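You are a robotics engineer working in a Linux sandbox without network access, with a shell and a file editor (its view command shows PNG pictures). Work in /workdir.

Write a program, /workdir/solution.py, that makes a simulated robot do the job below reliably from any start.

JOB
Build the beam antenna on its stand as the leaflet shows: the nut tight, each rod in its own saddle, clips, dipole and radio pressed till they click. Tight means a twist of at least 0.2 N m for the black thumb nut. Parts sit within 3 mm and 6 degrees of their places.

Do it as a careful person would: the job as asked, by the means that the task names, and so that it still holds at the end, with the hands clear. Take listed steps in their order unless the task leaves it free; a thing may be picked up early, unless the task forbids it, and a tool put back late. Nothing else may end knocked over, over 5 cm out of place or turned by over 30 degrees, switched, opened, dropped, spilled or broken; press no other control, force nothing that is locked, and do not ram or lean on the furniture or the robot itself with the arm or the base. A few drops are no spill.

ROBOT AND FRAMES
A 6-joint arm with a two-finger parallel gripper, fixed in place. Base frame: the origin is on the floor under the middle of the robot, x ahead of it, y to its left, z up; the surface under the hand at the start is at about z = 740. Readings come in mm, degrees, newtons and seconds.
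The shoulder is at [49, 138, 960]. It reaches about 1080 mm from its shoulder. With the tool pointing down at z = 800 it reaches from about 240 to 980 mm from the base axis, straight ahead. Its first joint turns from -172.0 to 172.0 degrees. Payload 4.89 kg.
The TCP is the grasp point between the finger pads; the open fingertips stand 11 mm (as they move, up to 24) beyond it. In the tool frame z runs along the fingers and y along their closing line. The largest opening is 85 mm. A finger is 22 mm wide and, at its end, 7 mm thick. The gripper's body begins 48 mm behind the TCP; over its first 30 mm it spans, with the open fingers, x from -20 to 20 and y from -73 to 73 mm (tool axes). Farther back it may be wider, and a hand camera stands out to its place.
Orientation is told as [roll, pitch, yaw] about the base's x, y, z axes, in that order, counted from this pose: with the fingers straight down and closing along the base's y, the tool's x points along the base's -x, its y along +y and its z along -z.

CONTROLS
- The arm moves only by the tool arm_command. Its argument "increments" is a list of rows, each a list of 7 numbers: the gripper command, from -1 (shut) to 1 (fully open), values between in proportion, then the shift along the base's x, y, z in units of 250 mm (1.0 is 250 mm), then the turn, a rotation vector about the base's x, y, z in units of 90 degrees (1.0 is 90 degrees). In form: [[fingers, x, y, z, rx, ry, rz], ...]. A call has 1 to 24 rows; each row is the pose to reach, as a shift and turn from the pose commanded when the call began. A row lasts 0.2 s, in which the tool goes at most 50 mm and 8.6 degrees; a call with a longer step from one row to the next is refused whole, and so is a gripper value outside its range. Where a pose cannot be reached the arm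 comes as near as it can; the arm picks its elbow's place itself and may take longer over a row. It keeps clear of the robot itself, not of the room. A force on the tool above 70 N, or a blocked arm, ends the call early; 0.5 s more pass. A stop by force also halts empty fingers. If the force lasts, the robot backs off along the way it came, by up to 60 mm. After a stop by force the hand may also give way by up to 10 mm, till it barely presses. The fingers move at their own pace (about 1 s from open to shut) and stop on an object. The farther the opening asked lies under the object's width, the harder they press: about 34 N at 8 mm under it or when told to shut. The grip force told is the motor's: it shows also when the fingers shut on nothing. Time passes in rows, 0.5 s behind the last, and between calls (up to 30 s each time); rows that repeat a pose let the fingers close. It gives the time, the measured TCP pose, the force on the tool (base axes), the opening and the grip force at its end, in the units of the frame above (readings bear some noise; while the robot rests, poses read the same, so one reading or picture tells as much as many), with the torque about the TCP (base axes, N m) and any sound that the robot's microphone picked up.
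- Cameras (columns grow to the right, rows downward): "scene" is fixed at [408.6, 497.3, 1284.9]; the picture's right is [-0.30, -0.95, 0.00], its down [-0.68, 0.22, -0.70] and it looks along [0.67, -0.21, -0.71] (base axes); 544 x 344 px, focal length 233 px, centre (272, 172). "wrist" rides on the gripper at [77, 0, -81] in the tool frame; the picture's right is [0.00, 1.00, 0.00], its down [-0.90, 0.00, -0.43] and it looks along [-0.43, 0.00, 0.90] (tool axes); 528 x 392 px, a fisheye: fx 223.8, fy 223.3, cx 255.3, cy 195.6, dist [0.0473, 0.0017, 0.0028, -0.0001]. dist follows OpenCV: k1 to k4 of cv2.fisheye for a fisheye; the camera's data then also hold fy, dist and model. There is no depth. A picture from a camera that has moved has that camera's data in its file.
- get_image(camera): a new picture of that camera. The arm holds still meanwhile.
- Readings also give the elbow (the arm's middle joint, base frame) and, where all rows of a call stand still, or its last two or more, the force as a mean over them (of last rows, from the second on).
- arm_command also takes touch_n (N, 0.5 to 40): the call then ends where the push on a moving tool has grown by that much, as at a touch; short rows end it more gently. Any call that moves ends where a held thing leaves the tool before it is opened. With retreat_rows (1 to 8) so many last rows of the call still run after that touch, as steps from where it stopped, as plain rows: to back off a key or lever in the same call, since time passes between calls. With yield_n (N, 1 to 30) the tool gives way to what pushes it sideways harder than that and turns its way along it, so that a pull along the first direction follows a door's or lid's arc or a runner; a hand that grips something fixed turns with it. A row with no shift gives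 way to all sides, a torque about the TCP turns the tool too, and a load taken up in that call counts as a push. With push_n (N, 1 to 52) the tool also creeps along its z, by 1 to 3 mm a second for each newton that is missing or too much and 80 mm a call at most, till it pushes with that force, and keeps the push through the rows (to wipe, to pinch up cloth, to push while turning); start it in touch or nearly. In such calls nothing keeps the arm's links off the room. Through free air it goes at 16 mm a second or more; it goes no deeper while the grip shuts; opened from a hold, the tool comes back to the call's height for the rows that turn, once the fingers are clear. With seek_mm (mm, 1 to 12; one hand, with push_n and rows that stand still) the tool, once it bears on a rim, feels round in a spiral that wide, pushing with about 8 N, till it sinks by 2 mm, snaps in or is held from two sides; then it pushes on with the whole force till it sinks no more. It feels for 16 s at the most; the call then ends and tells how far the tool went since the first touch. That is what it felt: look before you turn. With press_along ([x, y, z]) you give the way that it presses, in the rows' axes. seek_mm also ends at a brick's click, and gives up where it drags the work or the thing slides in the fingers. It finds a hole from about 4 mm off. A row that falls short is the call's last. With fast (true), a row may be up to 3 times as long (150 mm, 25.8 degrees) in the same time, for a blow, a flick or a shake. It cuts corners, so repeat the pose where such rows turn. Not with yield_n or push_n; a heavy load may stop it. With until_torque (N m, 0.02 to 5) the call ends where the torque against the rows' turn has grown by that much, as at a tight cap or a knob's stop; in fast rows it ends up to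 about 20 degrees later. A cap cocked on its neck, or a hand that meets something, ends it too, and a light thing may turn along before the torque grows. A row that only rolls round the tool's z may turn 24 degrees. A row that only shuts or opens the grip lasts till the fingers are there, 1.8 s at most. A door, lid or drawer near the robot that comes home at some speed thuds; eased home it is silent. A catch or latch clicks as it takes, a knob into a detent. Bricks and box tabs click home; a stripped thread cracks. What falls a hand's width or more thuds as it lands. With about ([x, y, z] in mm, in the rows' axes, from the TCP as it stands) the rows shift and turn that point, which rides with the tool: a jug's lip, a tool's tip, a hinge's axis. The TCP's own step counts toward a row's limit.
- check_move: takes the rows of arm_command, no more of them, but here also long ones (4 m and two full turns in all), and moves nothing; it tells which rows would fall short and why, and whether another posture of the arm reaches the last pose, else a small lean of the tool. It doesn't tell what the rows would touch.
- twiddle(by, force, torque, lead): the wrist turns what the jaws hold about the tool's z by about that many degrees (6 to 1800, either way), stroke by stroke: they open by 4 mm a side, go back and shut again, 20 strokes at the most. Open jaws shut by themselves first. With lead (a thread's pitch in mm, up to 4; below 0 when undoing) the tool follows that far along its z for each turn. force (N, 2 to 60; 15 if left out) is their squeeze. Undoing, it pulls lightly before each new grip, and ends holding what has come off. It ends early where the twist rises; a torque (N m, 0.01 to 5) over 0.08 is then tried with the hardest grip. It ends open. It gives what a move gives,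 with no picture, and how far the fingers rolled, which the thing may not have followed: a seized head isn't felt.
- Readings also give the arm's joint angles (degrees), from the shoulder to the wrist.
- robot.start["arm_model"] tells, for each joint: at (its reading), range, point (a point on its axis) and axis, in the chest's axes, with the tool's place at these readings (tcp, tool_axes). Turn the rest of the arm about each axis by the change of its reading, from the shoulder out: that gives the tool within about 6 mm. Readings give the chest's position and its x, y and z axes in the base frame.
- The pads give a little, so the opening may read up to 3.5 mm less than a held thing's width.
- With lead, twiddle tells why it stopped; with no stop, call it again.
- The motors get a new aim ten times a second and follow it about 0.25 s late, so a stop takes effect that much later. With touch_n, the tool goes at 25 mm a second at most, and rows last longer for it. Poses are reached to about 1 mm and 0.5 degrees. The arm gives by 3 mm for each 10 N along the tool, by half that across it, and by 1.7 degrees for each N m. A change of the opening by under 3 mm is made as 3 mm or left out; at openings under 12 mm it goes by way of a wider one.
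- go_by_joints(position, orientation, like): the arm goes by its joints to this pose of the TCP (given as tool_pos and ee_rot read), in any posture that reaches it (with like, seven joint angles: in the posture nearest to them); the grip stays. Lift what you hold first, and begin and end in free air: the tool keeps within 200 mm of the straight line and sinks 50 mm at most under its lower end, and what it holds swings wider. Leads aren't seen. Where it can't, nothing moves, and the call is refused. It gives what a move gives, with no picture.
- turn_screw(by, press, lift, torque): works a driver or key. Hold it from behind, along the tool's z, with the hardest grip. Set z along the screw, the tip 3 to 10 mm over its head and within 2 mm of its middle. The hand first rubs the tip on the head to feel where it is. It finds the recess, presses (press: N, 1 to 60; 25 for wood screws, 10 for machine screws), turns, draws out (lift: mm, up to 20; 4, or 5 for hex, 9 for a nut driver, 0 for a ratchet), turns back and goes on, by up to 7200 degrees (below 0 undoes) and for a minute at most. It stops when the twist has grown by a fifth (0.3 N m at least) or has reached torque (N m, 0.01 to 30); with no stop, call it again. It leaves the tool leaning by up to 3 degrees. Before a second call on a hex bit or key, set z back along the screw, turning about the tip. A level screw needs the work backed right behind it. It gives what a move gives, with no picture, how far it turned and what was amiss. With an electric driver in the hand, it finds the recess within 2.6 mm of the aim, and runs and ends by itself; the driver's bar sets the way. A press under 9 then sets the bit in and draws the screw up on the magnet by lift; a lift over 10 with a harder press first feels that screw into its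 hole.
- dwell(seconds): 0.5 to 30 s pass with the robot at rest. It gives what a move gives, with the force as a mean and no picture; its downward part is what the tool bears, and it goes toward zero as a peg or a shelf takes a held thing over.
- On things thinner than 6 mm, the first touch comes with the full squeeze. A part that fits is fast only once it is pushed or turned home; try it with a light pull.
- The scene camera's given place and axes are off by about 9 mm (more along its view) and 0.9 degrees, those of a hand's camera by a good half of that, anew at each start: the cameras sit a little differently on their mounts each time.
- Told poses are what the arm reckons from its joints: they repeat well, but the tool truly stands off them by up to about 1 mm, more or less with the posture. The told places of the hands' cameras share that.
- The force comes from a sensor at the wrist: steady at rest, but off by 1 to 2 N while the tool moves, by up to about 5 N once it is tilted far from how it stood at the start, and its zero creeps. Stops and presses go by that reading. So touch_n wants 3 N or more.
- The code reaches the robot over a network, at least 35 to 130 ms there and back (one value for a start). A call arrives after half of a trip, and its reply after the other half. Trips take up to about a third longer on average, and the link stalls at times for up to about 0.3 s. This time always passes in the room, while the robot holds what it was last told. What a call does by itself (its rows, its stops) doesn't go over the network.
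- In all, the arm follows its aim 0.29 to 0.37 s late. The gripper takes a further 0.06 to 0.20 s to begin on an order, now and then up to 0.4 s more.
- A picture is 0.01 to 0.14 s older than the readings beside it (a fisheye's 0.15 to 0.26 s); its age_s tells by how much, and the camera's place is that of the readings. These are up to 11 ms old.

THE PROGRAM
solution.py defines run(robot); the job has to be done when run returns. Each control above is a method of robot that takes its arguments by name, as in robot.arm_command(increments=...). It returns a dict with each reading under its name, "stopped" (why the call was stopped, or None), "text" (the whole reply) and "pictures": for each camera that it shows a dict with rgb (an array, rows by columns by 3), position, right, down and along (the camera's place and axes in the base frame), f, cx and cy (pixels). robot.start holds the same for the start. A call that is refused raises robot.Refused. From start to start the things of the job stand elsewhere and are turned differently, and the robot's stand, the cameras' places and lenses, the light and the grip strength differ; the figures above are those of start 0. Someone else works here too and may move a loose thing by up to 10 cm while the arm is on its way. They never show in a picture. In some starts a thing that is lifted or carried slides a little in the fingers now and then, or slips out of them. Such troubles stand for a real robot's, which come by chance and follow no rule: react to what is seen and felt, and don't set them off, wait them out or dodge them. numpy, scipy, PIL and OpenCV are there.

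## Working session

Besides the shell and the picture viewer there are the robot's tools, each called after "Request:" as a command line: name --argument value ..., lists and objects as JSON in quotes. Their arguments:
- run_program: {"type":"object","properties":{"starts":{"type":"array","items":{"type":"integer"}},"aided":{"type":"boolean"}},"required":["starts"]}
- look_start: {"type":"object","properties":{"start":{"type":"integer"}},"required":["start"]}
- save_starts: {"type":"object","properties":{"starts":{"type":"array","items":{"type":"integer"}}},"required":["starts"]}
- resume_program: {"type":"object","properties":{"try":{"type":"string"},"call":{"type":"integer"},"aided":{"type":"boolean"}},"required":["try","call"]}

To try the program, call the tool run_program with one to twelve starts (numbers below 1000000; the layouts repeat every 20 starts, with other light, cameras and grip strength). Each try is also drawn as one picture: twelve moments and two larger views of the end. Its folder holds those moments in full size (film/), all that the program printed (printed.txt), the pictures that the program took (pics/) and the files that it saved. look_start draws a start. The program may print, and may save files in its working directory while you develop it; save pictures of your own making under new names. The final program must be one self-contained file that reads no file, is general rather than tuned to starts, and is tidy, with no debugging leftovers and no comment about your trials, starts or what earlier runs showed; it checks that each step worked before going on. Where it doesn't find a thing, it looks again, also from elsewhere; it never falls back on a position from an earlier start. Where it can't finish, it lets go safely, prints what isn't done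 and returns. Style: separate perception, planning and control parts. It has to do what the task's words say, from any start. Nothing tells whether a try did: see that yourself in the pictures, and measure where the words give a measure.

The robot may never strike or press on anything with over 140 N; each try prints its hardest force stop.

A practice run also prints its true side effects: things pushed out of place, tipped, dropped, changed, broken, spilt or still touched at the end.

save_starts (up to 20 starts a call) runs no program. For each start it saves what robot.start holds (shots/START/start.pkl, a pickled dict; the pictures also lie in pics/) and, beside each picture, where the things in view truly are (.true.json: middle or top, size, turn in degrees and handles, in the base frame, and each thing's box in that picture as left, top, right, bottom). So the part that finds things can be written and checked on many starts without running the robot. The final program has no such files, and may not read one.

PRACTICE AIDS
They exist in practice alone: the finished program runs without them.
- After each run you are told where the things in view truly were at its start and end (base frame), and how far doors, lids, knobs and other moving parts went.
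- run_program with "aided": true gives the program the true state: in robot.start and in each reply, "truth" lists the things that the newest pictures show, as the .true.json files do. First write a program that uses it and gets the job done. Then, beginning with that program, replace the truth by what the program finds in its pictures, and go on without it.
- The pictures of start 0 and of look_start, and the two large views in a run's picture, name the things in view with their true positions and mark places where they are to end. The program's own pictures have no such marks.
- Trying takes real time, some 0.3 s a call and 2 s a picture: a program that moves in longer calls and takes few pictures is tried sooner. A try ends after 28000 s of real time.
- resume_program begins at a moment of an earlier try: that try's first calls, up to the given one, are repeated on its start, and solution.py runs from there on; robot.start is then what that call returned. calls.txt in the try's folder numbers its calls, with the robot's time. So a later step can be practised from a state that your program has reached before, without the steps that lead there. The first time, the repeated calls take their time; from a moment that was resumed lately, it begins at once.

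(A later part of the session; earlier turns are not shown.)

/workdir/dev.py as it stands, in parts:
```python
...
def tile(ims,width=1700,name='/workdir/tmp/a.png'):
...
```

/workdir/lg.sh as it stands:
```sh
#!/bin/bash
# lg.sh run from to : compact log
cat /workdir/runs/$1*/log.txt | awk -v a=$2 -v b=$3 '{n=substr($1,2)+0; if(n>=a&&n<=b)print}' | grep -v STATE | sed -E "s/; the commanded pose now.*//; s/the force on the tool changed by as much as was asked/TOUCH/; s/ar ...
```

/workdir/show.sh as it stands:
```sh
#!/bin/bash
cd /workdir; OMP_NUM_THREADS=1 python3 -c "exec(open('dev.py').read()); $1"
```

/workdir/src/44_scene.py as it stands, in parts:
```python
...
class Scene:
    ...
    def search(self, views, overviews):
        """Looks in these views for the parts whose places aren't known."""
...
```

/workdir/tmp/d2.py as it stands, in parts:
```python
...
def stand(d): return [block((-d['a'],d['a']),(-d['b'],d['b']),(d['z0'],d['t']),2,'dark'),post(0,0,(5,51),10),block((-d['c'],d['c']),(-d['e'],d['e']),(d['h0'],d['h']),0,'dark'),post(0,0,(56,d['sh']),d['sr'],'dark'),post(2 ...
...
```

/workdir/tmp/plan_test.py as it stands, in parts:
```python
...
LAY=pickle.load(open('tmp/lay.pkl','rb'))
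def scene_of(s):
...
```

```bash
cd /workdir && ./lg.sh 015_start21 59 86 220; echo; ./lg.sh 015_start21 192 204 220; echo; ./lg.sh 015_start29 170 182 240; echo;  ./lg.sh 015_start31 346 354 220; echo; ./lg.sh 015_start23 68 82 220
```

```text
[59 v17] 6 [495.6 411.3 819.8 81.2 0.22] F [0.1 0.1 0.1] T [0. 0.02 0. ] w 22.8 t 115.0
[59 v17] PARK clip [596.3 596.31 740.1 100.67 0. ]
[59 v17] way (0, 0, 8) 0 open 32.0 back 50.0 [596.3 596.31 769.23 100.67 0. ] > [479.97 283.45 769.13 -34.33 0. ]
[60 v17] 1 [495.6 411.3 819.7 81.2 0.22] F [0.4 0. 0.3] T [0.02 0.06 0. ] w 32.0 t 117.4
[61 v17] 10 [596.4 596.9 818.8 100.3 0.36] F [-0.1 -0.1 0.2] T [0. -0.01 0. ] w 32.0 t 120.1
[62 v18] refit True [596.44 595.85 740.05 102.52 0. ] was [596.3 596.31 740.1 100.67 0. ] 0.99/67
[63 v18] 14 {touch_n: 5.0} [596.7 596. 769.5 102.1 0.36] F [-0.4 0. 0.8] T [0.01 -0.06 0.01] w 32.0 t 123.7
[64 v18] 1 [596.7 595.9 769.6 102.6 0.36] F [-0.2 0.2 0.8] T [0. -0.03 0. ] w 16.0 t 125.1
[65 v18] 4 {touch_n: 12} [596.6 595.7 784.6 102.6 0.36] F [-0.1 0.3 0.3] T [-0.04 0. -0.02] w 16.0 t 126.6
[66 v18] 20 [579.1 550.7 801.1 82.6 0.42] F [0.4 -0.1 0.2] T [0.03 0.05 -0.01] w 6.1 t 128.1 stopped in row 4: the held thing left the tool; the commanded pose is now the measured one
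[66 v18] SETBACK stopped in row 4: the held thing left the tool; the commanded pose is now the measured one
[67 v18] 1 [579.1 550.7 801.1 82.6 0.36] F [0.4 0.1 0.1] T [-0.02 0.04 -0.01] w 6.1 t 128.9
[67 v18] SURVEY
[68 v18] 20 [489.5 460.7 1050.4 -0.2 0.32] F [-0.3 0.3 0. ] T [-0.04 -0.03 0. ] w 6.1 t 133.6
[69 v18] 1 [489.6 460.8 1050.3 -0.1 0.32] F [-0.2 0.4 0.1] T [-0.06 -0.02 0. ] w 6.1 t 134.4
[71 v19] 8 [489.5 640.7 1050. -0.2 0.22] F [-0.1 -0.2 0.1] T [0.03 -0.02 0.03] w 6.1 t 136.7
[72 v20] found clip [591.91 586.91 740.07 100.58 0. ]
[72 v20] PARK clip [591.91 586.91 740.07 100.58 0. ]
[72 v20] way (0, 0, 8) 0 open 32.0 back 50.0 [591.91 586.91 769.2 100.58 0. ] > [479.97 283.45 769.13 -34.42 0. ]
[73 v20] 1 [489.6 640.6 1050. -0.2 0.22] F [0.1 -0.3 0.6] T [0.06 0.01 0.03] w 32.0 t 142.3
[74 v20] 20 [591.7 586.3 917.8 100.6 0.1] F [0.2 0. 0.6] T [0. 0.05 -0.02] w 32.0 t 147.0
[75 v20] 5 [591.8 586.8 819.7 100.6 0. ] F [0.3 0.3 0.4] T [-0.04 0.05 0.01] w 32.0 t 148.7
[76 v21] refit True [591.25 586.97 740.03 101.35 0. ] was [591.91 586.91 740.07 100.58 0. ] 1.00/66
[77 v21] 14 {touch_n: 5.0} [590.6 587.3 768.9 101.6 0. ] F [0.1 -0.4 -0.1] T [0.06 0.04 0.03] w 32.0 t 152.2
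[78 v21] 1 [591.8 587.1 769.1 101.6 0. ] F [0.2 -0.1 0.3] T [0.01 0.03 0. ] w 16.0 t 153.7
[79 v21] 4 {touch_n: 12} [591.6 587.1 784.9 101.6 0.1] F [-0.1 0.3 0.2] T [-0.02 -0.01 0.01] w 16.0 t 155.1
[80 v21] 20 [485.4 298.9 801. -27.4 0.22] F [-0.3 0.1 0.4] T [-0.02 -0.03 -0.01] w 16.0 t 159.9
[81 v21] 4 [479.7 283. 789.2 -34.5 0.22] F [0.1 0.3 0.3] T [-0.03 0.02 0. ] w 16.0 t 161.3
[82 v22] held [0.27 -0.25 -0. -0.02 -0. 0.11] 1.00/29
[83 v22] 4 [479.7 283.8 781.5 -34.5 0.2] F [-0.1 -0.2 0.4] T [0.03 -0.02 0.01] w 16.0 t 162.9
[84 v22] 8 {touch_n: 3} [479.8 283.7 769. -34.5 0.2] F [-0.1 0.4 0.6] T [-0.03 -0.04 0.02] w 16.0 t 165.2 stopped in row 8: TOUCH
[85 v22] 1 [479.8 283.7 769. -34.5 0.2] F [-0.1 0. 0. ] T [-0.01 -0.03 0.02] w 23.1 t 166.8
[86 v22] 6 [479.6 283.9 818.8 -34.5 0.2] F [0. -0.1 -0.2] T [0.01 0. 0. ] w 23.1 t 168.7
[86 v22] MOUNT boom [765.46 380.67 740.35 -92.47 0. ]
[86 v22] way (0, 0, 9) 0 open 36.0 back 50.0 [765.46 380.67 767.26 87.53 0. ] > [619.97 439.45 821.92 90.04 0. ]

[192 v32] seated red rod True [0.15 -0.37 -0.03 0. 0. 0. ] 1.00/218
[192 v32] MOUNT yellow rod [653.27 251.37 760.41 90.42 0. ]
[192 v32] way (0, -23.5, 0) 90 open 21.0 back 50.0 [676.77 251.54 780.65 0.42 0. ] > [643.28 479.1 836. 0.08 0. ]
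[193 v32] 1 [643.6 589.5 886.8 -0.1 0.41] F [0.2 -0.1 0. ] T [0. 0.02 -0.02] w 21.8 t 404.6
[194 v32] 15 [676.4 251.1 830.3 0.4 0. ] F [0.1 -0.1 0. ] T [0. 0.01 -0.01] w 21.8 t 408.4
[195 v33] refit True [653.05 251.04 760.47 90.43 0. ] was [653.27 251.37 760.41 90.42 0. ] 0.99/194
[196 v33] 14 {touch_n: 5.0} [676.9 251.4 780.5 0.4 0. ] F [-0.1 0.2 0.9] T [-0.03 -0.01 -0.02] w 21.8 t 412.0
[197 v33] 1 [676.9 251.4 780.5 0.4 0. ] F [0. 0.1 0.8] T [-0.02 0.02 -0.01] w 11.9 t 413.2
[198 v33] 5 {touch_n: 12} [676.7 251.4 796.7 0.4 0. ] F [0.2 0. -0.5] T [-0.02 0.04 -0.02] w 11.9 t 414.9
[199 v33] 13 [667.1 321.5 871.6 0.3 0.2] F [0.2 0.4 0.3] T [-0.06 0.03 -0.01] w 1.4 t 416.6 stopped in row 6: the held thing left the tool; the commanded pose is now the measured one
[199 v33] SETBACK stopped in row 6: the held thing left the tool; the commanded pose is now the measured one
[200 v33] 1 [666.9 321.6 871.6 0.4 0. ] F [-0.1 -0.6 -0.1] T [0.07 -0.02 -0.02] w 1.4 t 417.4
[200 v33] SURVEY
[201 v33] 10 [576.3 231.3 1050. -0.1 0. ] F [0. 0.2 0.3] T [-0.02 0.03 0.01] w 1.4 t 420.1
[203 v34] 9 [576.5 412.1 1049.7 -0.1 0. ] F [-0.2 0. 0. ] T [-0.01 -0.02 0. ] w 1.4 t 422.6
[204 v35] found yellow rod [658.24 250.14 759.61 90.31 0. ]
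[204 v35] PARK yellow rod [658.24 250.14 759.61 90.31 0. ]
[204 v35] MOUNT yellow rod [658.24 250.14 759.61 90.31 0. ]
[204 v35] PARK yellow rod [658.24 250.14 759.61 90.31 0. ]
[204 v35] SETBACK the yellow rod cant be brought to its seat
[204 v35] SURVEY

[170 v28] seated nut True [-0.21 -0.15 -0.13 -0. 0. 0. ] 0.92/64
[170 v28] boom now [770.66 440.31 794.85 -90.11 0. ] 0.95/180
[170 v28] MOUNT red rod [717.6 180.97 759.91 101.33 0. ]
[170 v28] way (0, 23.5, 0) 90 open 28.0 back 50.0 [688.71 175.18 782.18 11.33 15. ] > [741.49 590.37 837.81 -0.11 15. ]
[171 v28] 1 [770.1 440.2 888.4 -65.8 0.14] F [0.1 -0.5 -0.3] T [0.06 0.02 -0.02] w 27.9 t 383.4
[172 v28] 17 [675.6 172.4 830.3 11.33 15.2 ] F [0.3 0.7 -0.6] T [-0.12 0.04 -0.02] w 27.9 t 387.5
[173 v29] refit True [717.48 181.31 759.95 101.36 0. ] was [717.6 180.97 759.91 101.33 0. ] 0.98/176
[174 v29] 14 {touch_n: 5.0} [688.7 175.2 782.5 11.33 15.1 ] F [0.4 0.4 -0.1] T [-0.06 0.06 -0.01] w 27.9 t 391.2
[175 v29] 1 [688.7 175.1 782.6 11.33 15.1 ] F [0.4 -0.2 -0.2] T [-0.02 0.05 0. ] w 11.7 t 392.7
[176 v29] 5 {touch_n: 12} [684.6 174.9 798. 11.33 15.1 ] F [0.3 0.9 -0.7] T [-0.15 0.02 -0.03] w 11.7 t 394.4
[177 v29] 5 [676.2 173.4 830.4 11.33 14.8 ] F [0.4 1.2 -0.7] T [-0.17 0.06 -0.07] w 11.7 t 396.1
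[178 v29] 17 [741.5 590.7 862.1 -0.03 15.2 ] F [0.3 1.1 -1.3] T [-0.17 0.02 -0.04] w 11.7 t 400.5
[179 v30] held [-0.02 0.47 -0.13 -0.04 -0.02 -0.08] 0.96/233
[179 v30] sighted [0.37 -0.09 -0.03] -0.02 0.99/157
[180 v30] 4 [742.7 590.8 854.4 -0.03 15.2 ] F [1.3 1.2 -0.2] T [-0.17 0.2 -0.03] w 11.7 t 402.4
[181 v30] 10 {touch_n: 4} [741.3 589.7 836.2 -0.03 14.7 ] F [-0.2 1. 0.2] T [-0.15 0.01 -0.02] w 2.1 t 405.3 stopped in row 10: the held thing left the tool; the commanded pose is now the measured one
[181 v30] SETBACK the red rod slipped out
[182 v30] 1 [741.3 589.7 836.5 -0.03 14.7 ] F [-0.4 1.2 0. ] T [-0.19 -0.02 -0.03] w 2.1 t 406.2
[182 v30] SURVEY

[346 v63] seated dipole True [0.26 0.02 0.5 0. -0. -0.23] 0.99/298
[346 v63] MOUNT radio [863.87 78.94 757.31 0. 0. ]
[346 v63] way (0, 0, 30) 0 open 36.0 back 50.0 [863.87 78.94 801.23 0. 0. ] > [670.52 434.8 875.91 30.03 0. ]
[347 v63] 1 [670.3 435.2 886.7 -0.2 0.2] F [-0.3 -0.5 0.1] T [0.07 -0.04 -0.02] w 36.5 t 694.6
[348 v63] 16 [863.8 78.3 850.7 0.3 0.2] F [-0.3 -0.4 0.4] T [0.05 -0.05 0.01] w 36.5 t 698.5
[349 v64] refit True [864.03 78.84 757.37 0. 0. ] was [863.87 78.94 757.31 0. 0. ] 0.93/110
[350 v64] 14 {touch_n: 5.0} [864. 79.1 800.7 0.3 0.2] F [0. -0.2 0.5] T [0.02 -0.01 0.01] w 36.5 t 702.2
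[351 v64] 1 [864. 79.1 800.7 0.3 0.2] F [-0.3 -0.1 0.6] T [0.01 -0.06 0. ] w 20.0 t 703.5
[352 v64] 5 {touch_n: 12} [864.2 79.2 817.4 0.3 0.22] F [-0.1 -0.3 -0.7] T [0.05 -0.03 -0.02] w 20.0 t 705.2
[353 v64] 18 [676.4 423.9 908.2 29.1 0.32] F [0. -0.3 0.2] T [0.06 -0.01 -0.01] w 9.1 t 708.9 heard: thud stopped in row 15: the held thing left the tool; the commanded pose is now the measured one
[353 v64] SETBACK stopped in row 15: the held thing left the tool; the commanded pose is now the measured one
[354 v64] 1 [676.5 423.7 908.2 29.1 0.14] F [-0.1 -0.2 0.1] T [0.03 -0.02 0. ] w 9.1 t 709.8
[354 v64] SURVEY

[68 v18] 6 [800.2 390.8 819.4 63.4 0.28] F [0.2 0.1 -0.6] T [0. 0.02 0. ] w 23.2 t 135.6
[68 v18] MOUNT boom [726.81 304.96 739.99 -91.21 0. ]
[68 v18] way (0, 0, 9) 0 open 36.0 back 50.0 [726.81 304.96 766.9 88.79 0. ] > [619.94 290.83 821.92 90. 0. ]
[69 v18] 1 [800.2 390.8 819.4 63.4 0.28] F [0. -0.4 -0.5] T [0.05 0. 0. ] w 36.4 t 137.1
[70 v18] 8 [727. 304.4 817.1 88.8 0.14] F [0. 0. 0.2] T [0.01 0. -0.01] w 36.4 t 139.4
[71 v19] refit True [726.76 305.2 739.87 -91.21 0. ] was [726.81 304.96 739.99 -91.21 0. ] 0.76/210
[72 v19] 14 {touch_n: 5.0} [726.8 305. 766.3 88.8 0.14] F [-0.3 -0.3 0.5] T [0.03 -0.03 0.01] w 36.4 t 143.2
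[73 v19] 1 [726.7 305. 766.4 88.8 0.14] F [0. -0.4 0.5] T [0.1 -0.02 0.01] w 20.0 t 144.6
[74 v19] 5 {touch_n: 12} [726.6 305. 782.3 88.8 0.14] F [0. -0.2 -1.4] T [0.03 -0.01 -0.05] w 20.0 t 146.3
[75 v19] 9 [619.6 290.6 857.3 90.4 0.22] F [0.7 0.1 -1.1] T [-0.02 0.11 0.01] w 20.0 t 148.8
[76 v20] held [0.47 -0.31 0.18 0. 0. -0.01] 0.79/241
[76 v20] sighted [0.2 -0.26 0. ] 0.03 1.00/107
[77 v20] 4 [620.5 291. 848. 90.4 0.22] F [0. -0.3 -0.7] T [0.04 0.01 0.01] w 20.0 t 151.0
[78 v20] 15 {touch_n: 4} [620.3 290.9 828.3 90.2 0.1] F [-0.9 -0.5 -1.3] T [0.06 0.01 -0.02] w 20.0 t 154.0 stopped in row 12: TOUCH
[78 v20] gap 6.95
[79 v20] 6 {push_n: 8, seek_mm: 3} [620.1 290.9 821.4 88.6 0.71] F [0.9 -0.8 0.3] T [0.08 0.1 0.02] w 20.0 t 159.6 the tool went since the first touch: [-0.2, 0.1, 0.1] stopped in row 6: it sank and bears again, or is he
[79 v20] gap 0.05
[80 v20] 1 [620.1 290.9 821.5 88.6 0.71] F [0.3 -0.1 0.3] T [0. 0.06 0. ] w 26.8 t 161.3
[81 v20] 6 [618.9 290.5 870.8 88.6 0.71] F [-0.2 -0.3 0. ] T [0.04 -0.03 -0.01] w 26.8 t 163.2
[82 v21] seated boom True [0.23 0.05 0.04 -0. 0. -1.41] 0.87/198
[82 v21] boom now [619.99 290.61 795.01 -91.4 0. ] 0.87/198
[82 v21] MOUNT nut [661.63 -178.74 739.97 0. 0. ]
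[82 v21] way (0, 0, 9) 0 open 44.0 back 50.0 [661.63 -178.74 768.39 -30. 0. ] > [619.99 290.61 838.43 -53.4 0. ]
```

```bash
cd /workdir && ls runs/015_start21* | grep -v "^v\|^state"; ls runs/015_start21*/film
```

```text
calls.txt
film
film.png
log.txt
pics
printed.txt
solution.py
00_0s.png
01_22s.png
02_60s.png
03_96s.png
04_124s.png
05_161s.png
06_202s.png
07_253s.png
08_315s.png
09_449s.png
10_587s.png
11_756s.png
```

```bash
cd /workdir && ls runs | tr '\n' ' '; echo; grep -l "left the tool" runs/*/log.txt; for f in runs/01[0-5]*/log.txt; do echo -n "$(basename $(dirname $f)):$(grep -c MOUNT $f)/$(grep -c 'SETBACK' $f) "; done; echo; grep -h " held " runs/01[2-5]*/log.txt | python3 -c "
import sys,re
for l in sys.stdin:
    v=[float(x) for x in re.search(r'held \[(.*?)\]',l).group(1).split()]
    if max(abs(v[0]),abs(v[1]),abs(v[2]))>1.3 or max(map(abs,v[3:]))>2: print(l.strip())
"
```

```text
002_start1 003_start0 004_start0 005_start0 005_start1 005_start2 005_start3 005_start4 005_start5 005_start6 005_start7 005_start8 005_start9 006_start10 006_start11 006_start12 006_start13 006_start14 006_start15 006_start16 006_start17 006_start18 006_start19 007_start0 007_start14 007_start15 007_start18 007_start8 007_start9 008_start0 009_start13 010_start13 011_start13 012_start0 012_start16 012_start4 012_start9 013_start0 014_start0 015_start16 015_start21 015_start22 015_start23 015_start24 015_start25 015_start26 015_start27 015_start28 015_start29 015_start30 015_start31 
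runs/012_start9/log.txt
runs/015_start21/log.txt
runs/015_start29/log.txt
runs/015_start31/log.txt
010_start13:0/0 011_start13:0/0 012_start0:14/0 012_start16:0/0 012_start4:2/0 012_start9:14/0 013_start0:1/1 014_start0:0/0 015_start16:14/0 015_start21:16/14 015_start22:14/0 015_start23:14/0 015_start24:14/0 015_start25:14/0 015_start26:14/0 015_start27:14/0 015_start28:14/0 015_start29:4/14 015_start30:14/0 015_start31:14/14 
[349 v53 40s] held [  5.76  -0.25   3.16  -0.05 -13.48   0.  ] 0.7575770000230148 42Traceback (most recent call last):
  File "<string>", line 4, in <module>
    v=[float(x) for x in re.search(r'held \[(.*?)\]',l).group(1).split()]
                         ^^^^^^^^^^^^^^^^^^^^^^^^^^^^^^^^^^^^
AttributeError: 'NoneType' object has no attribute 'group'
```

```bash
cd /workdir && ./show.sh "
ims=[]
for run,ns in (('015_start29',[30,31,32,33]),('015_start31',[65,66,67]),('015_start21',[34,35])):
    for n in ns:
        v=LV(run,n); im=(255*np.clip(v.rgb/255,0,1)**.7).astype(np.uint8)[40:330,60:460,::-1]; im=cv2.resize(im,None,fx=1.4,fy=1.4,interpolation=cv2.INTER_CUBIC); cv2.putText(im,run[-2:]+':'+str(n),(3,18),0,.7,(0,255,255),2); ims.append(im)
tile(ims)
"
```

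```text
(no output)
```

View /workdir/tmp/a.png

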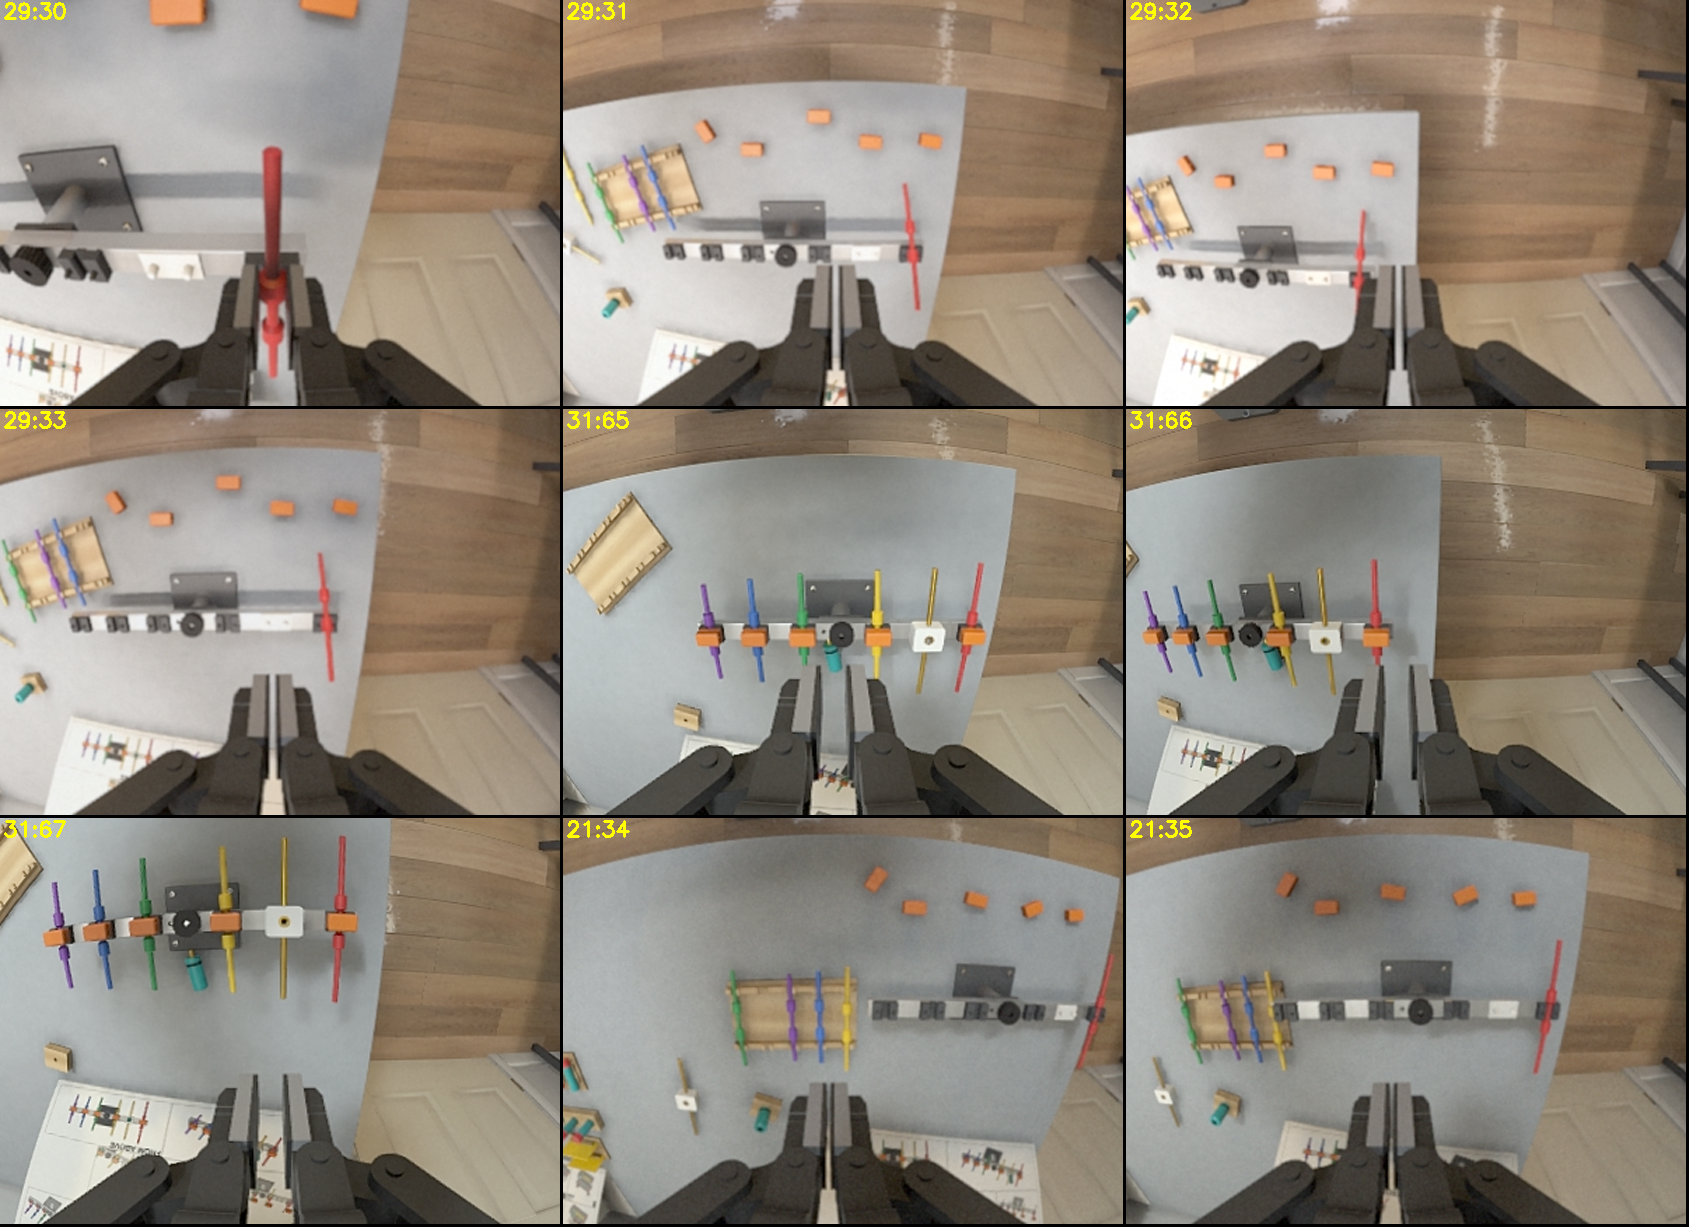

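```bash
cd /workdir && python3 -c "
import pickle
L=pickle.load(open('tmp/lay.pkl','rb'))
k=list(L)[0] if isinstance(L,dict) else 0
print(type(L),L[k] if not isinstance(L[k],dict) else list(L[k].items())[:30])
" | cut -c1-1500; cat tmp/plan_test.py; cat tmp/e1.py
```

```text
<class 'dict'> [('stand', array([[-1.38172721e-03, -9.99999045e-01,  8.80692760e-11,
         6.72171819e+02],
       [ 9.99999045e-01, -1.38172721e-03,  5.39076484e-10,
         3.84238191e+02],
       [-5.38954282e-10,  8.88140486e-11,  1.00000000e+00,
         7.35143746e+02],
       [ 0.00000000e+00,  0.00000000e+00,  0.00000000e+00,
         1.00000000e+00]])), ('things', [{'name': 'antenna boom', 'centre': [811.0, 306.0, 755.0], 'size': [336.0, 20.0, 29.0], 'yaw': -81.0, 'tilt': 0, 'foot_top_z': [740.0, 769.0]}, {'name': 'red antenna rod', 'centre': [634.0, 73.0, 759.0], 'size': [12.0, 12.0, 168.0], 'yaw': -52.0, 'tilt': 90, 'foot_top_z': [752.0, 766.0]}, {'name': 'yellow antenna rod', 'centre': [568.0, 158.0, 759.0], 'size': [12.0, 12.0, 146.0], 'yaw': -52.0, 'tilt': 90, 'foot_top_z': [752.0, 766.0]}, {'name': 'green antenna rod', 'centre': [656.0, 44.0, 759.0], 'size': [12.0, 12.0, 138.0], 'yaw': -52.0, 'tilt': 90, 'foot_top_z': [752.0, 766.0]}, {'name': 'blue antenna rod', 'centre': [590.0, 130.0, 759.0], 'size': [12.0, 12.0, 130.0], 'yaw': -52.0, 'tilt': 90, 'foot_top_z': [752.0, 766.0]}, {'name': 'purple antenna rod', 'centre': [612.0, 101.0, 759.0], 'size': [12.0, 12.0, 122.0], 'yaw': -52.0, 'tilt': 90, 'foot_top_z': [752.0, 766.0]}, {'name': 'black thumb nut', 'centre': [591.0, 401.0, 747.0], 'size': [28.0, 28.0, 14.0], 'yaw': -23.0, 'tilt': 0, 'foot_top_z': [740.0, 754.0]}, {'name': 'orange rod clip', 'centre': [636.0, 565.0, 747.0], 'size': [28.0, 16.0, 13.0], 'yaw': -112.0, 'tilt': 0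, 'foot_top_z': [740.0, 753.0]}, {'name': 'orange rod clip', 'centre': [568.0, 477.0, 747.0], 'size': [28.0, 16.0, 13.0], 'yaw': -70.0, 'tilt': 0, 'foot_top_z': [740.0, 753.0]}, {'name': 'orange rod clip', 'centre': [549.0, 534.0, 747.0], 'size': [28.0, 16.0, 13.0], 'yaw': -68.0, 'tilt': 0, 'foot_top_z': [740.0, 75
exec(open('/workdir/dev.py').read())
import time
LAY=pickle.load(open('tmp/lay.pkl','rb'))
def scene_of(s):
    L=LAY[s]; sc=Scene(); x,y=L['stand'][:2,3]; sc.stand=upright(round((x-20)/50)*50+20,round((y-40)/50)*50+40,740,-90)
    T=list(L['things'])
    for p in sc.parts:
        t=[t for t in T if t['name']==NAMES[p.kind.name]][0]; T.remove(t)
        p.pose=upright(*t['centre'][:2],740,t['yaw'])@p.kind.rests[0]
    sc._note_fixtures(); ov=[]
    for k in (0,1):
        a,r=pickle.load(open(f'runs/00{5 if s<10 else 6}_start{s}/sv{k}.pkl','rb')); ov.append(View(r['pictures']['wrist'],Mount(),tp(a),85))
    sc.map_bench(ov)
    return sc
pl=Planner(Reach(pickle.load(open('shots/0/start.pkl','rb'))))
def tl(w): return '' if H(w.goal@w.grip)[4]<1 else 't%.0f'%H(w.goal@w.grip)[4]
if __name__=='__main__':
  for s in map(int,sys.argv[1:]):
    t0=time.time(); sc=scene_of(s); out=[]
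    for p in pl.shut_in(sc):
        w=pl.parking(sc,p)
        out.append(f'P:{p.kind.name[:4]}{tl(w)}>{distance(p.pose,w.goal):.0f}' if w else 'NOSPOT'); p.pose=w.goal if w else p.pose
    for p in sc.parts:
        w=pl.mounting(sc,p)
        out.append(p.kind.name[:2]+('!!' if not w else tl(w)+('*' if w.pinch.cost else '')+('' if w.back==50 else 'B')))
        if p.kind in (CLIP,DIPOLE,RADIO) and pl.pushing(sc,p,JOINTS[p.kind].snap_top) is None: out.append('NOPUSH')
        p.pose=sc.goal(p); p.mounted=True
    print(s,*out,'%.0fs'%(time.time()-t0),flush=True)
def run(robot):
    b=resumed(robot); arm=b.arm; arm.aim=arm.pose
    def yaw(tag):
        arm.look(); log(tag,[(t['centre'],t['yaw']) for t in arm.robot.img['truth'] if 'nut' in t['name']])
    seat=b.scene.goal(b.scene.parts[1]); start=b.planner.nut_grip(seat,38)
    yaw('after strokes')
    arm.set_opening(34); arm.travel(start)
    for tq in (.12,.2,.28,.35,.45,.55):
        arm.twiddle(by=60,lead=1.0,torque=tq); yaw(f'tq {tq}'); arm.travel(start)
    arm.travel(start@turn(z=38)); arm.set_opening(18)
    for k in range(6):
        arm.follow([arm.aim@turn(z=-3.0)]*3); yaw('undo')
    for k in range(10):
        arm.follow([arm.aim@turn(z=3.0)]*3); yaw('redo')
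    arm.set_opening(34)
    for tq in (.15,.25,.35,.5):
        arm.travel(start@turn(z=60)); arm.twiddle(by=-20,lead=-1.0,torque=tq); yaw(f'undo tq {tq}')
    arm.travel(backed(arm.aim,60))
```

```bash
cd /workdir && cat > tmp/t1.py <<'E'
import sys; sys.argv=['x']; __name__='x'
exec(open('/workdir/tmp/plan_test.py').read())
for s in range(20):
    L=LAY[s]; sc=scene_of(s); t=[t for t in L['things'] if 'leaf' in t['name']]; b=L['things'][0]
    print(s,sc.stand[:2,3],b['centre'][:2],b['yaw'],[(x['centre'],x['size'],x['yaw'],x['tilt']) for x in t])
print({t['name'] for s in range(20) for t in LAY[s]['things']})
ims=[]
import base64,zlib
for f in sorted(glob.glob('runs/015*/')):
    st=sorted(glob.glob(f+'state_*.txt'))[0]; d=pickle.loads(zlib.decompress(base64.b64decode(open(st).read())))
    o,room=d['bench']; im=cv2.cvtColor(np.where(room>0,100+room*2,0).astype(np.uint8),cv2.COLOR_GRAY2BGR)
    s=int(f.split('start')[1][:-1])%20; t=[t for t in LAY[s]['things'] if 'leaf' in t['name']][0]
    c=(np.array(t['centre'][:2])-o)/4; cv2.circle(im,tuple(c.astype(int)),3,(0,0,255),-1); cv2.circle(im,(175,175),3,(0,255,0),-1)
    cv2.putText(im,str(s),(3,18),0,.7,(0,255,255),2); ims.append(im[40:290,60:330])
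tile(ims,1200)
E
OMP_NUM_THREADS=1 python3 tmp/t1.py
```

```text
0 [670. 390.] [811.0, 306.0] -81.0 [([1007.0, 379.0, 873.0], [420.0, 193.0, 265.0], -85.0, 0)]
1 [620. 440.] [765.0, 381.0] -92.0 [([980.0, 411.0, 873.0], [420.0, 193.0, 265.0], -102.0, 0)]
2 [670. 440.] [843.0, 472.0] -92.0 [([1001.0, 405.0, 873.0], [420.0, 193.0, 265.0], -94.0, 0)]
3 [620. 290.] [727.0, 304.0] -91.0 [([969.0, 252.0, 873.0], [420.0, 193.0, 265.0], -100.0, 0)]
4 [670. 390.] [841.0, 379.0] -102.0 [([1044.0, 373.0, 873.0], [420.0, 193.0, 265.0], -82.0, 0)]
5 [670. 390.] [837.0, 397.0] -90.0 [([1041.0, 352.0, 873.0], [420.0, 193.0, 265.0], -77.0, 0)]
6 [720. 390.] [804.0, 423.0] -98.0 [([1090.0, 331.0, 873.0], [420.0, 193.0, 265.0], -107.0, 0)]
7 [670. 340.] [867.0, 368.0] -91.0 [([1025.0, 280.0, 873.0], [420.0, 193.0, 265.0], -85.0, 0)]
8 [620. 440.] [763.0, 412.0] -91.0 [([955.0, 383.0, 873.0], [420.0, 193.0, 265.0], -98.0, 0)]
9 [770. 440.] [876.0, 433.0] -82.0 []
10 [770. 340.] [927.0, 332.0] -90.0 []
11 [670. 340.] [769.0, 245.0] -84.0 [([1032.0, 255.0, 873.0], [420.0, 193.0, 265.0], -98.0, 0)]
12 [670. 340.] [762.0, 367.0] -98.0 [([1003.0, 331.0, 873.0], [420.0, 193.0, 265.0], -92.0, 0)]
13 [620. 390.] [747.0, 351.0] -88.0 [([930.0, 341.0, 873.0], [420.0, 193.0, 265.0], -90.0, 0)]
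14 [720. 440.] [866.0, 389.0] -81.0 [([1088.0, 435.0, 873.0], [420.0, 193.0, 265.0], -88.0, 0)]
15 [670. 340.] [774.0, 266.0] -93.0 [([967.0, 302.0, 873.0], [420.0, 193.0, 265.0], -91.0, 0)]
16 [720. 390.] [871.0, 401.0] -77.0 [([1069.0, 366.0, 873.0], [420.0, 193.0, 265.0], -86.0, 0)]
17 [670. 290.] [812.0, 295.0] -77.0 [([1015.0, 250.0, 873.0], [420.0, 193.0, 265.0], -98.0, 0)]
18 [570. 340.] [673.0, 371.0] -97.0 [([910.0, 285.0, 873.0], [420.0, 193.0, 265.0], -86.0, 0)]
19 [670. 440.] [834.0, 465.0] -99.0 [([1019.0, 368.0, 873.0], [420.0, 193.0, 265.0], -96.0, 0)]
{'blue antenna rod', 'orange rod clip', 'purple antenna rod', 'black thumb nut', 'red antenna rod', 'teal link radio', 'antenna boom', 'green antenna rod', 'yellow antenna rod', 'white dipole block', 'leaflet', 'rod rest', 'plug stand'}Traceback (most recent call last):
  File "/workdir/tmp/t1.py", line 12, in <module>
    s=int(f.split('start')[1][:-1])%20; t=[t for t in LAY[s]['things'] if 'leaf' in t['name']][0]
                                          ~~~~~~~~~~~~~~~~~~~~~~~~~~~~~~~~~~~~~~~~~~~~~~~~~~~~^^^
IndexError: list index out of range
```

View /workdir/tmp/a.png

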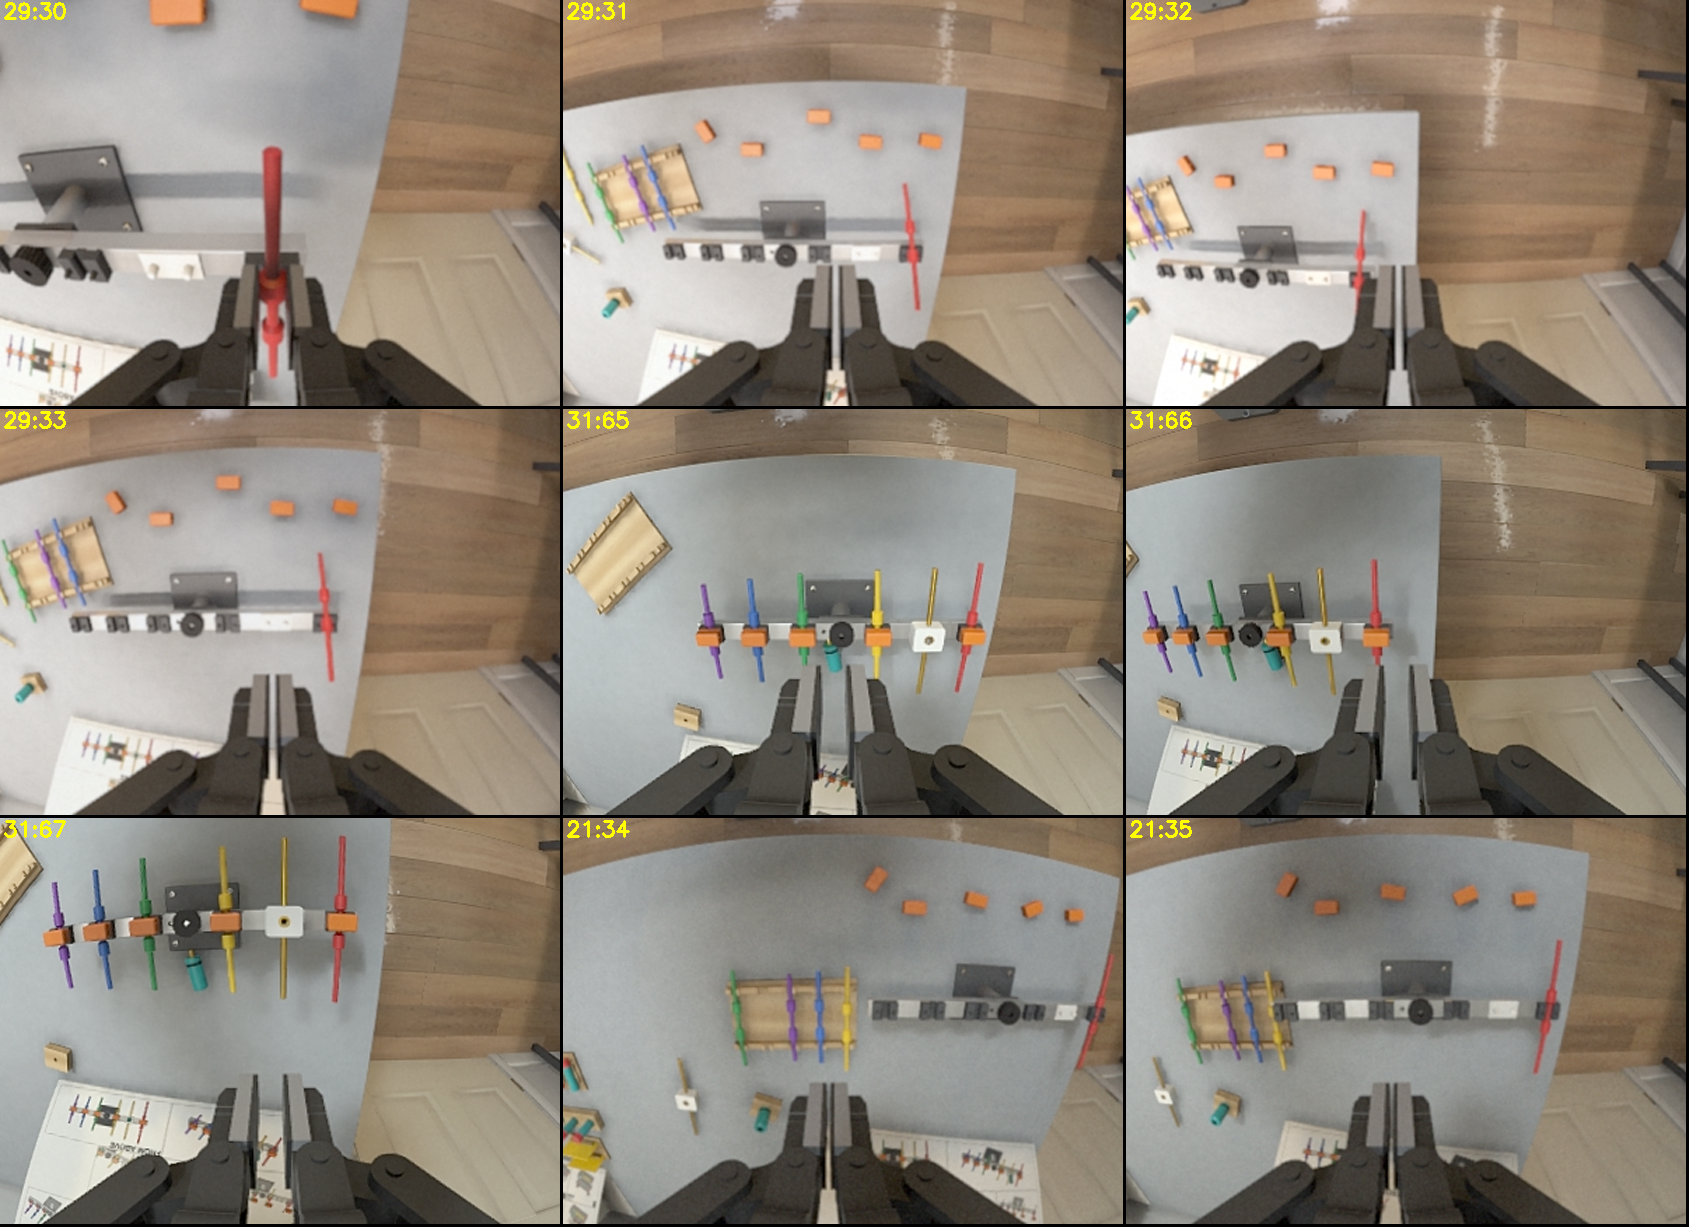

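```bash
cd /workdir && sed -i "s/^for s in range(20):/for s in ():/; s/t=\[t for t in LAY\[s\]\['things'\] if 'leaf' in t\['name'\]\]\[0\]/t=([t for t in LAY[s]['things'] if 'leaf' in t['name']]+[dict(centre=[1120,400])])[0]/" tmp/t1.py && OMP_NUM_THREADS=1 python3 tmp/t1.py >/dev/null && echo ok
```

```text
ok
```

View /workdir/tmp/a.png

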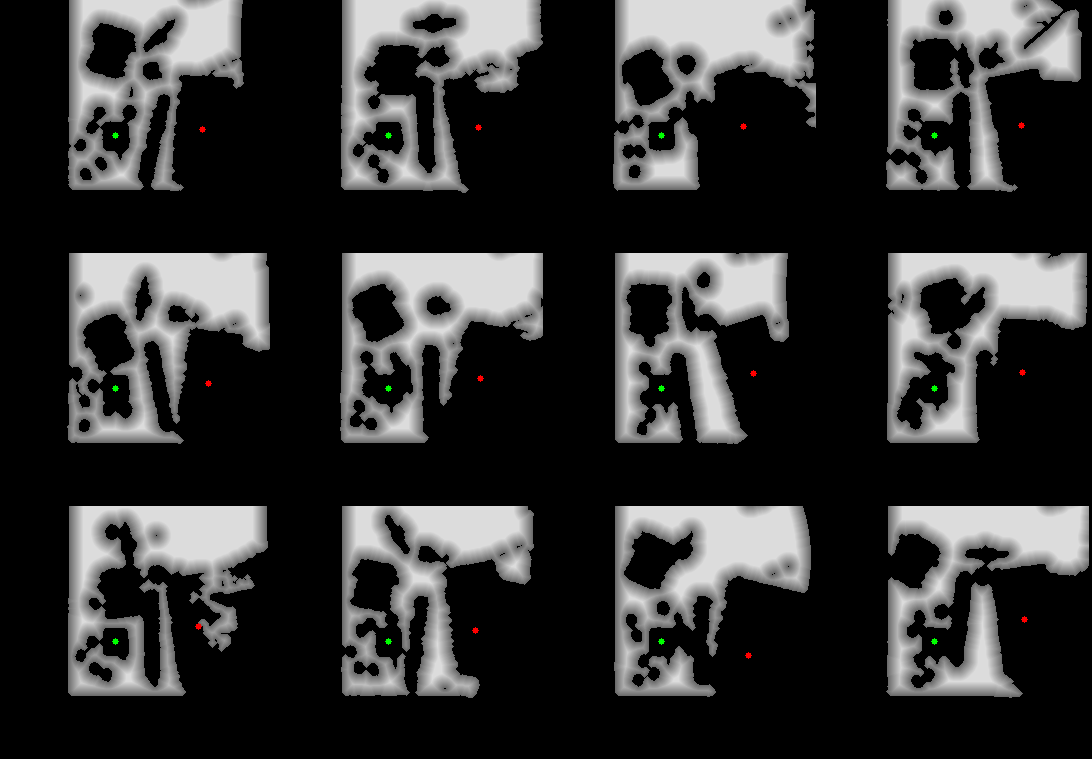

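```bash
cd /workdir && cp -r src tmp/src_015 && ./show.sh "
s=pickle.load(open('shots/0/start.pkl','rb')); m=s['arm_model']
for k in m: print(k,np.array(m[k]).round(1).tolist())
r=Reach(s); print(vars(r))
"; cp runs/015_start31/film/05* tmp/a.png; python3 -c "
import cv2; print(cv2.imread('/workdir/tmp/a.png').shape)"
```

```text
at [4.7, 4.9, 0.0, 92.0, 97.0, 90.0, 4.6]
range [[-170.0, 170.0], [-95.0, 112.0], [0.0, 0.0], [2.0, 164.0], [-66.0, 273.0], [-170.0, 170.0], [-175.0, 175.0]]
point [[60.0, 0.0, 0.0], [48.7, 137.5, 0.0], [48.7, 137.5, 0.0], [95.7, 10.0, 423.4], [483.5, 41.9, 376.0], [473.1, 168.4, 376.0], [572.8, 176.6, 276.0]]
axis [[0.0, 0.0, 1.0], [-0.1, 1.0, 0.0], [0.0, 0.0, 0.0], [-0.1, 1.0, 0.0], [0.1, -1.0, 0.0], [-1.0, -0.1, -0.0], [0.0, -0.0, -1.0]]
(400, 640, 3)Traceback (most recent call last):
  File "<string>", line 3, in <module>
    for k in m: print(k,np.array(m[k]).round(1).tolist())
                        ~~~~~~~~~~~~~~~~~~~~^^^
numpy._core._exceptions._UFuncOutputCastingError: Cannot cast ufunc 'multiply' output from dtype('float64') to dtype('bool') with casting rule 'same_kind'
```

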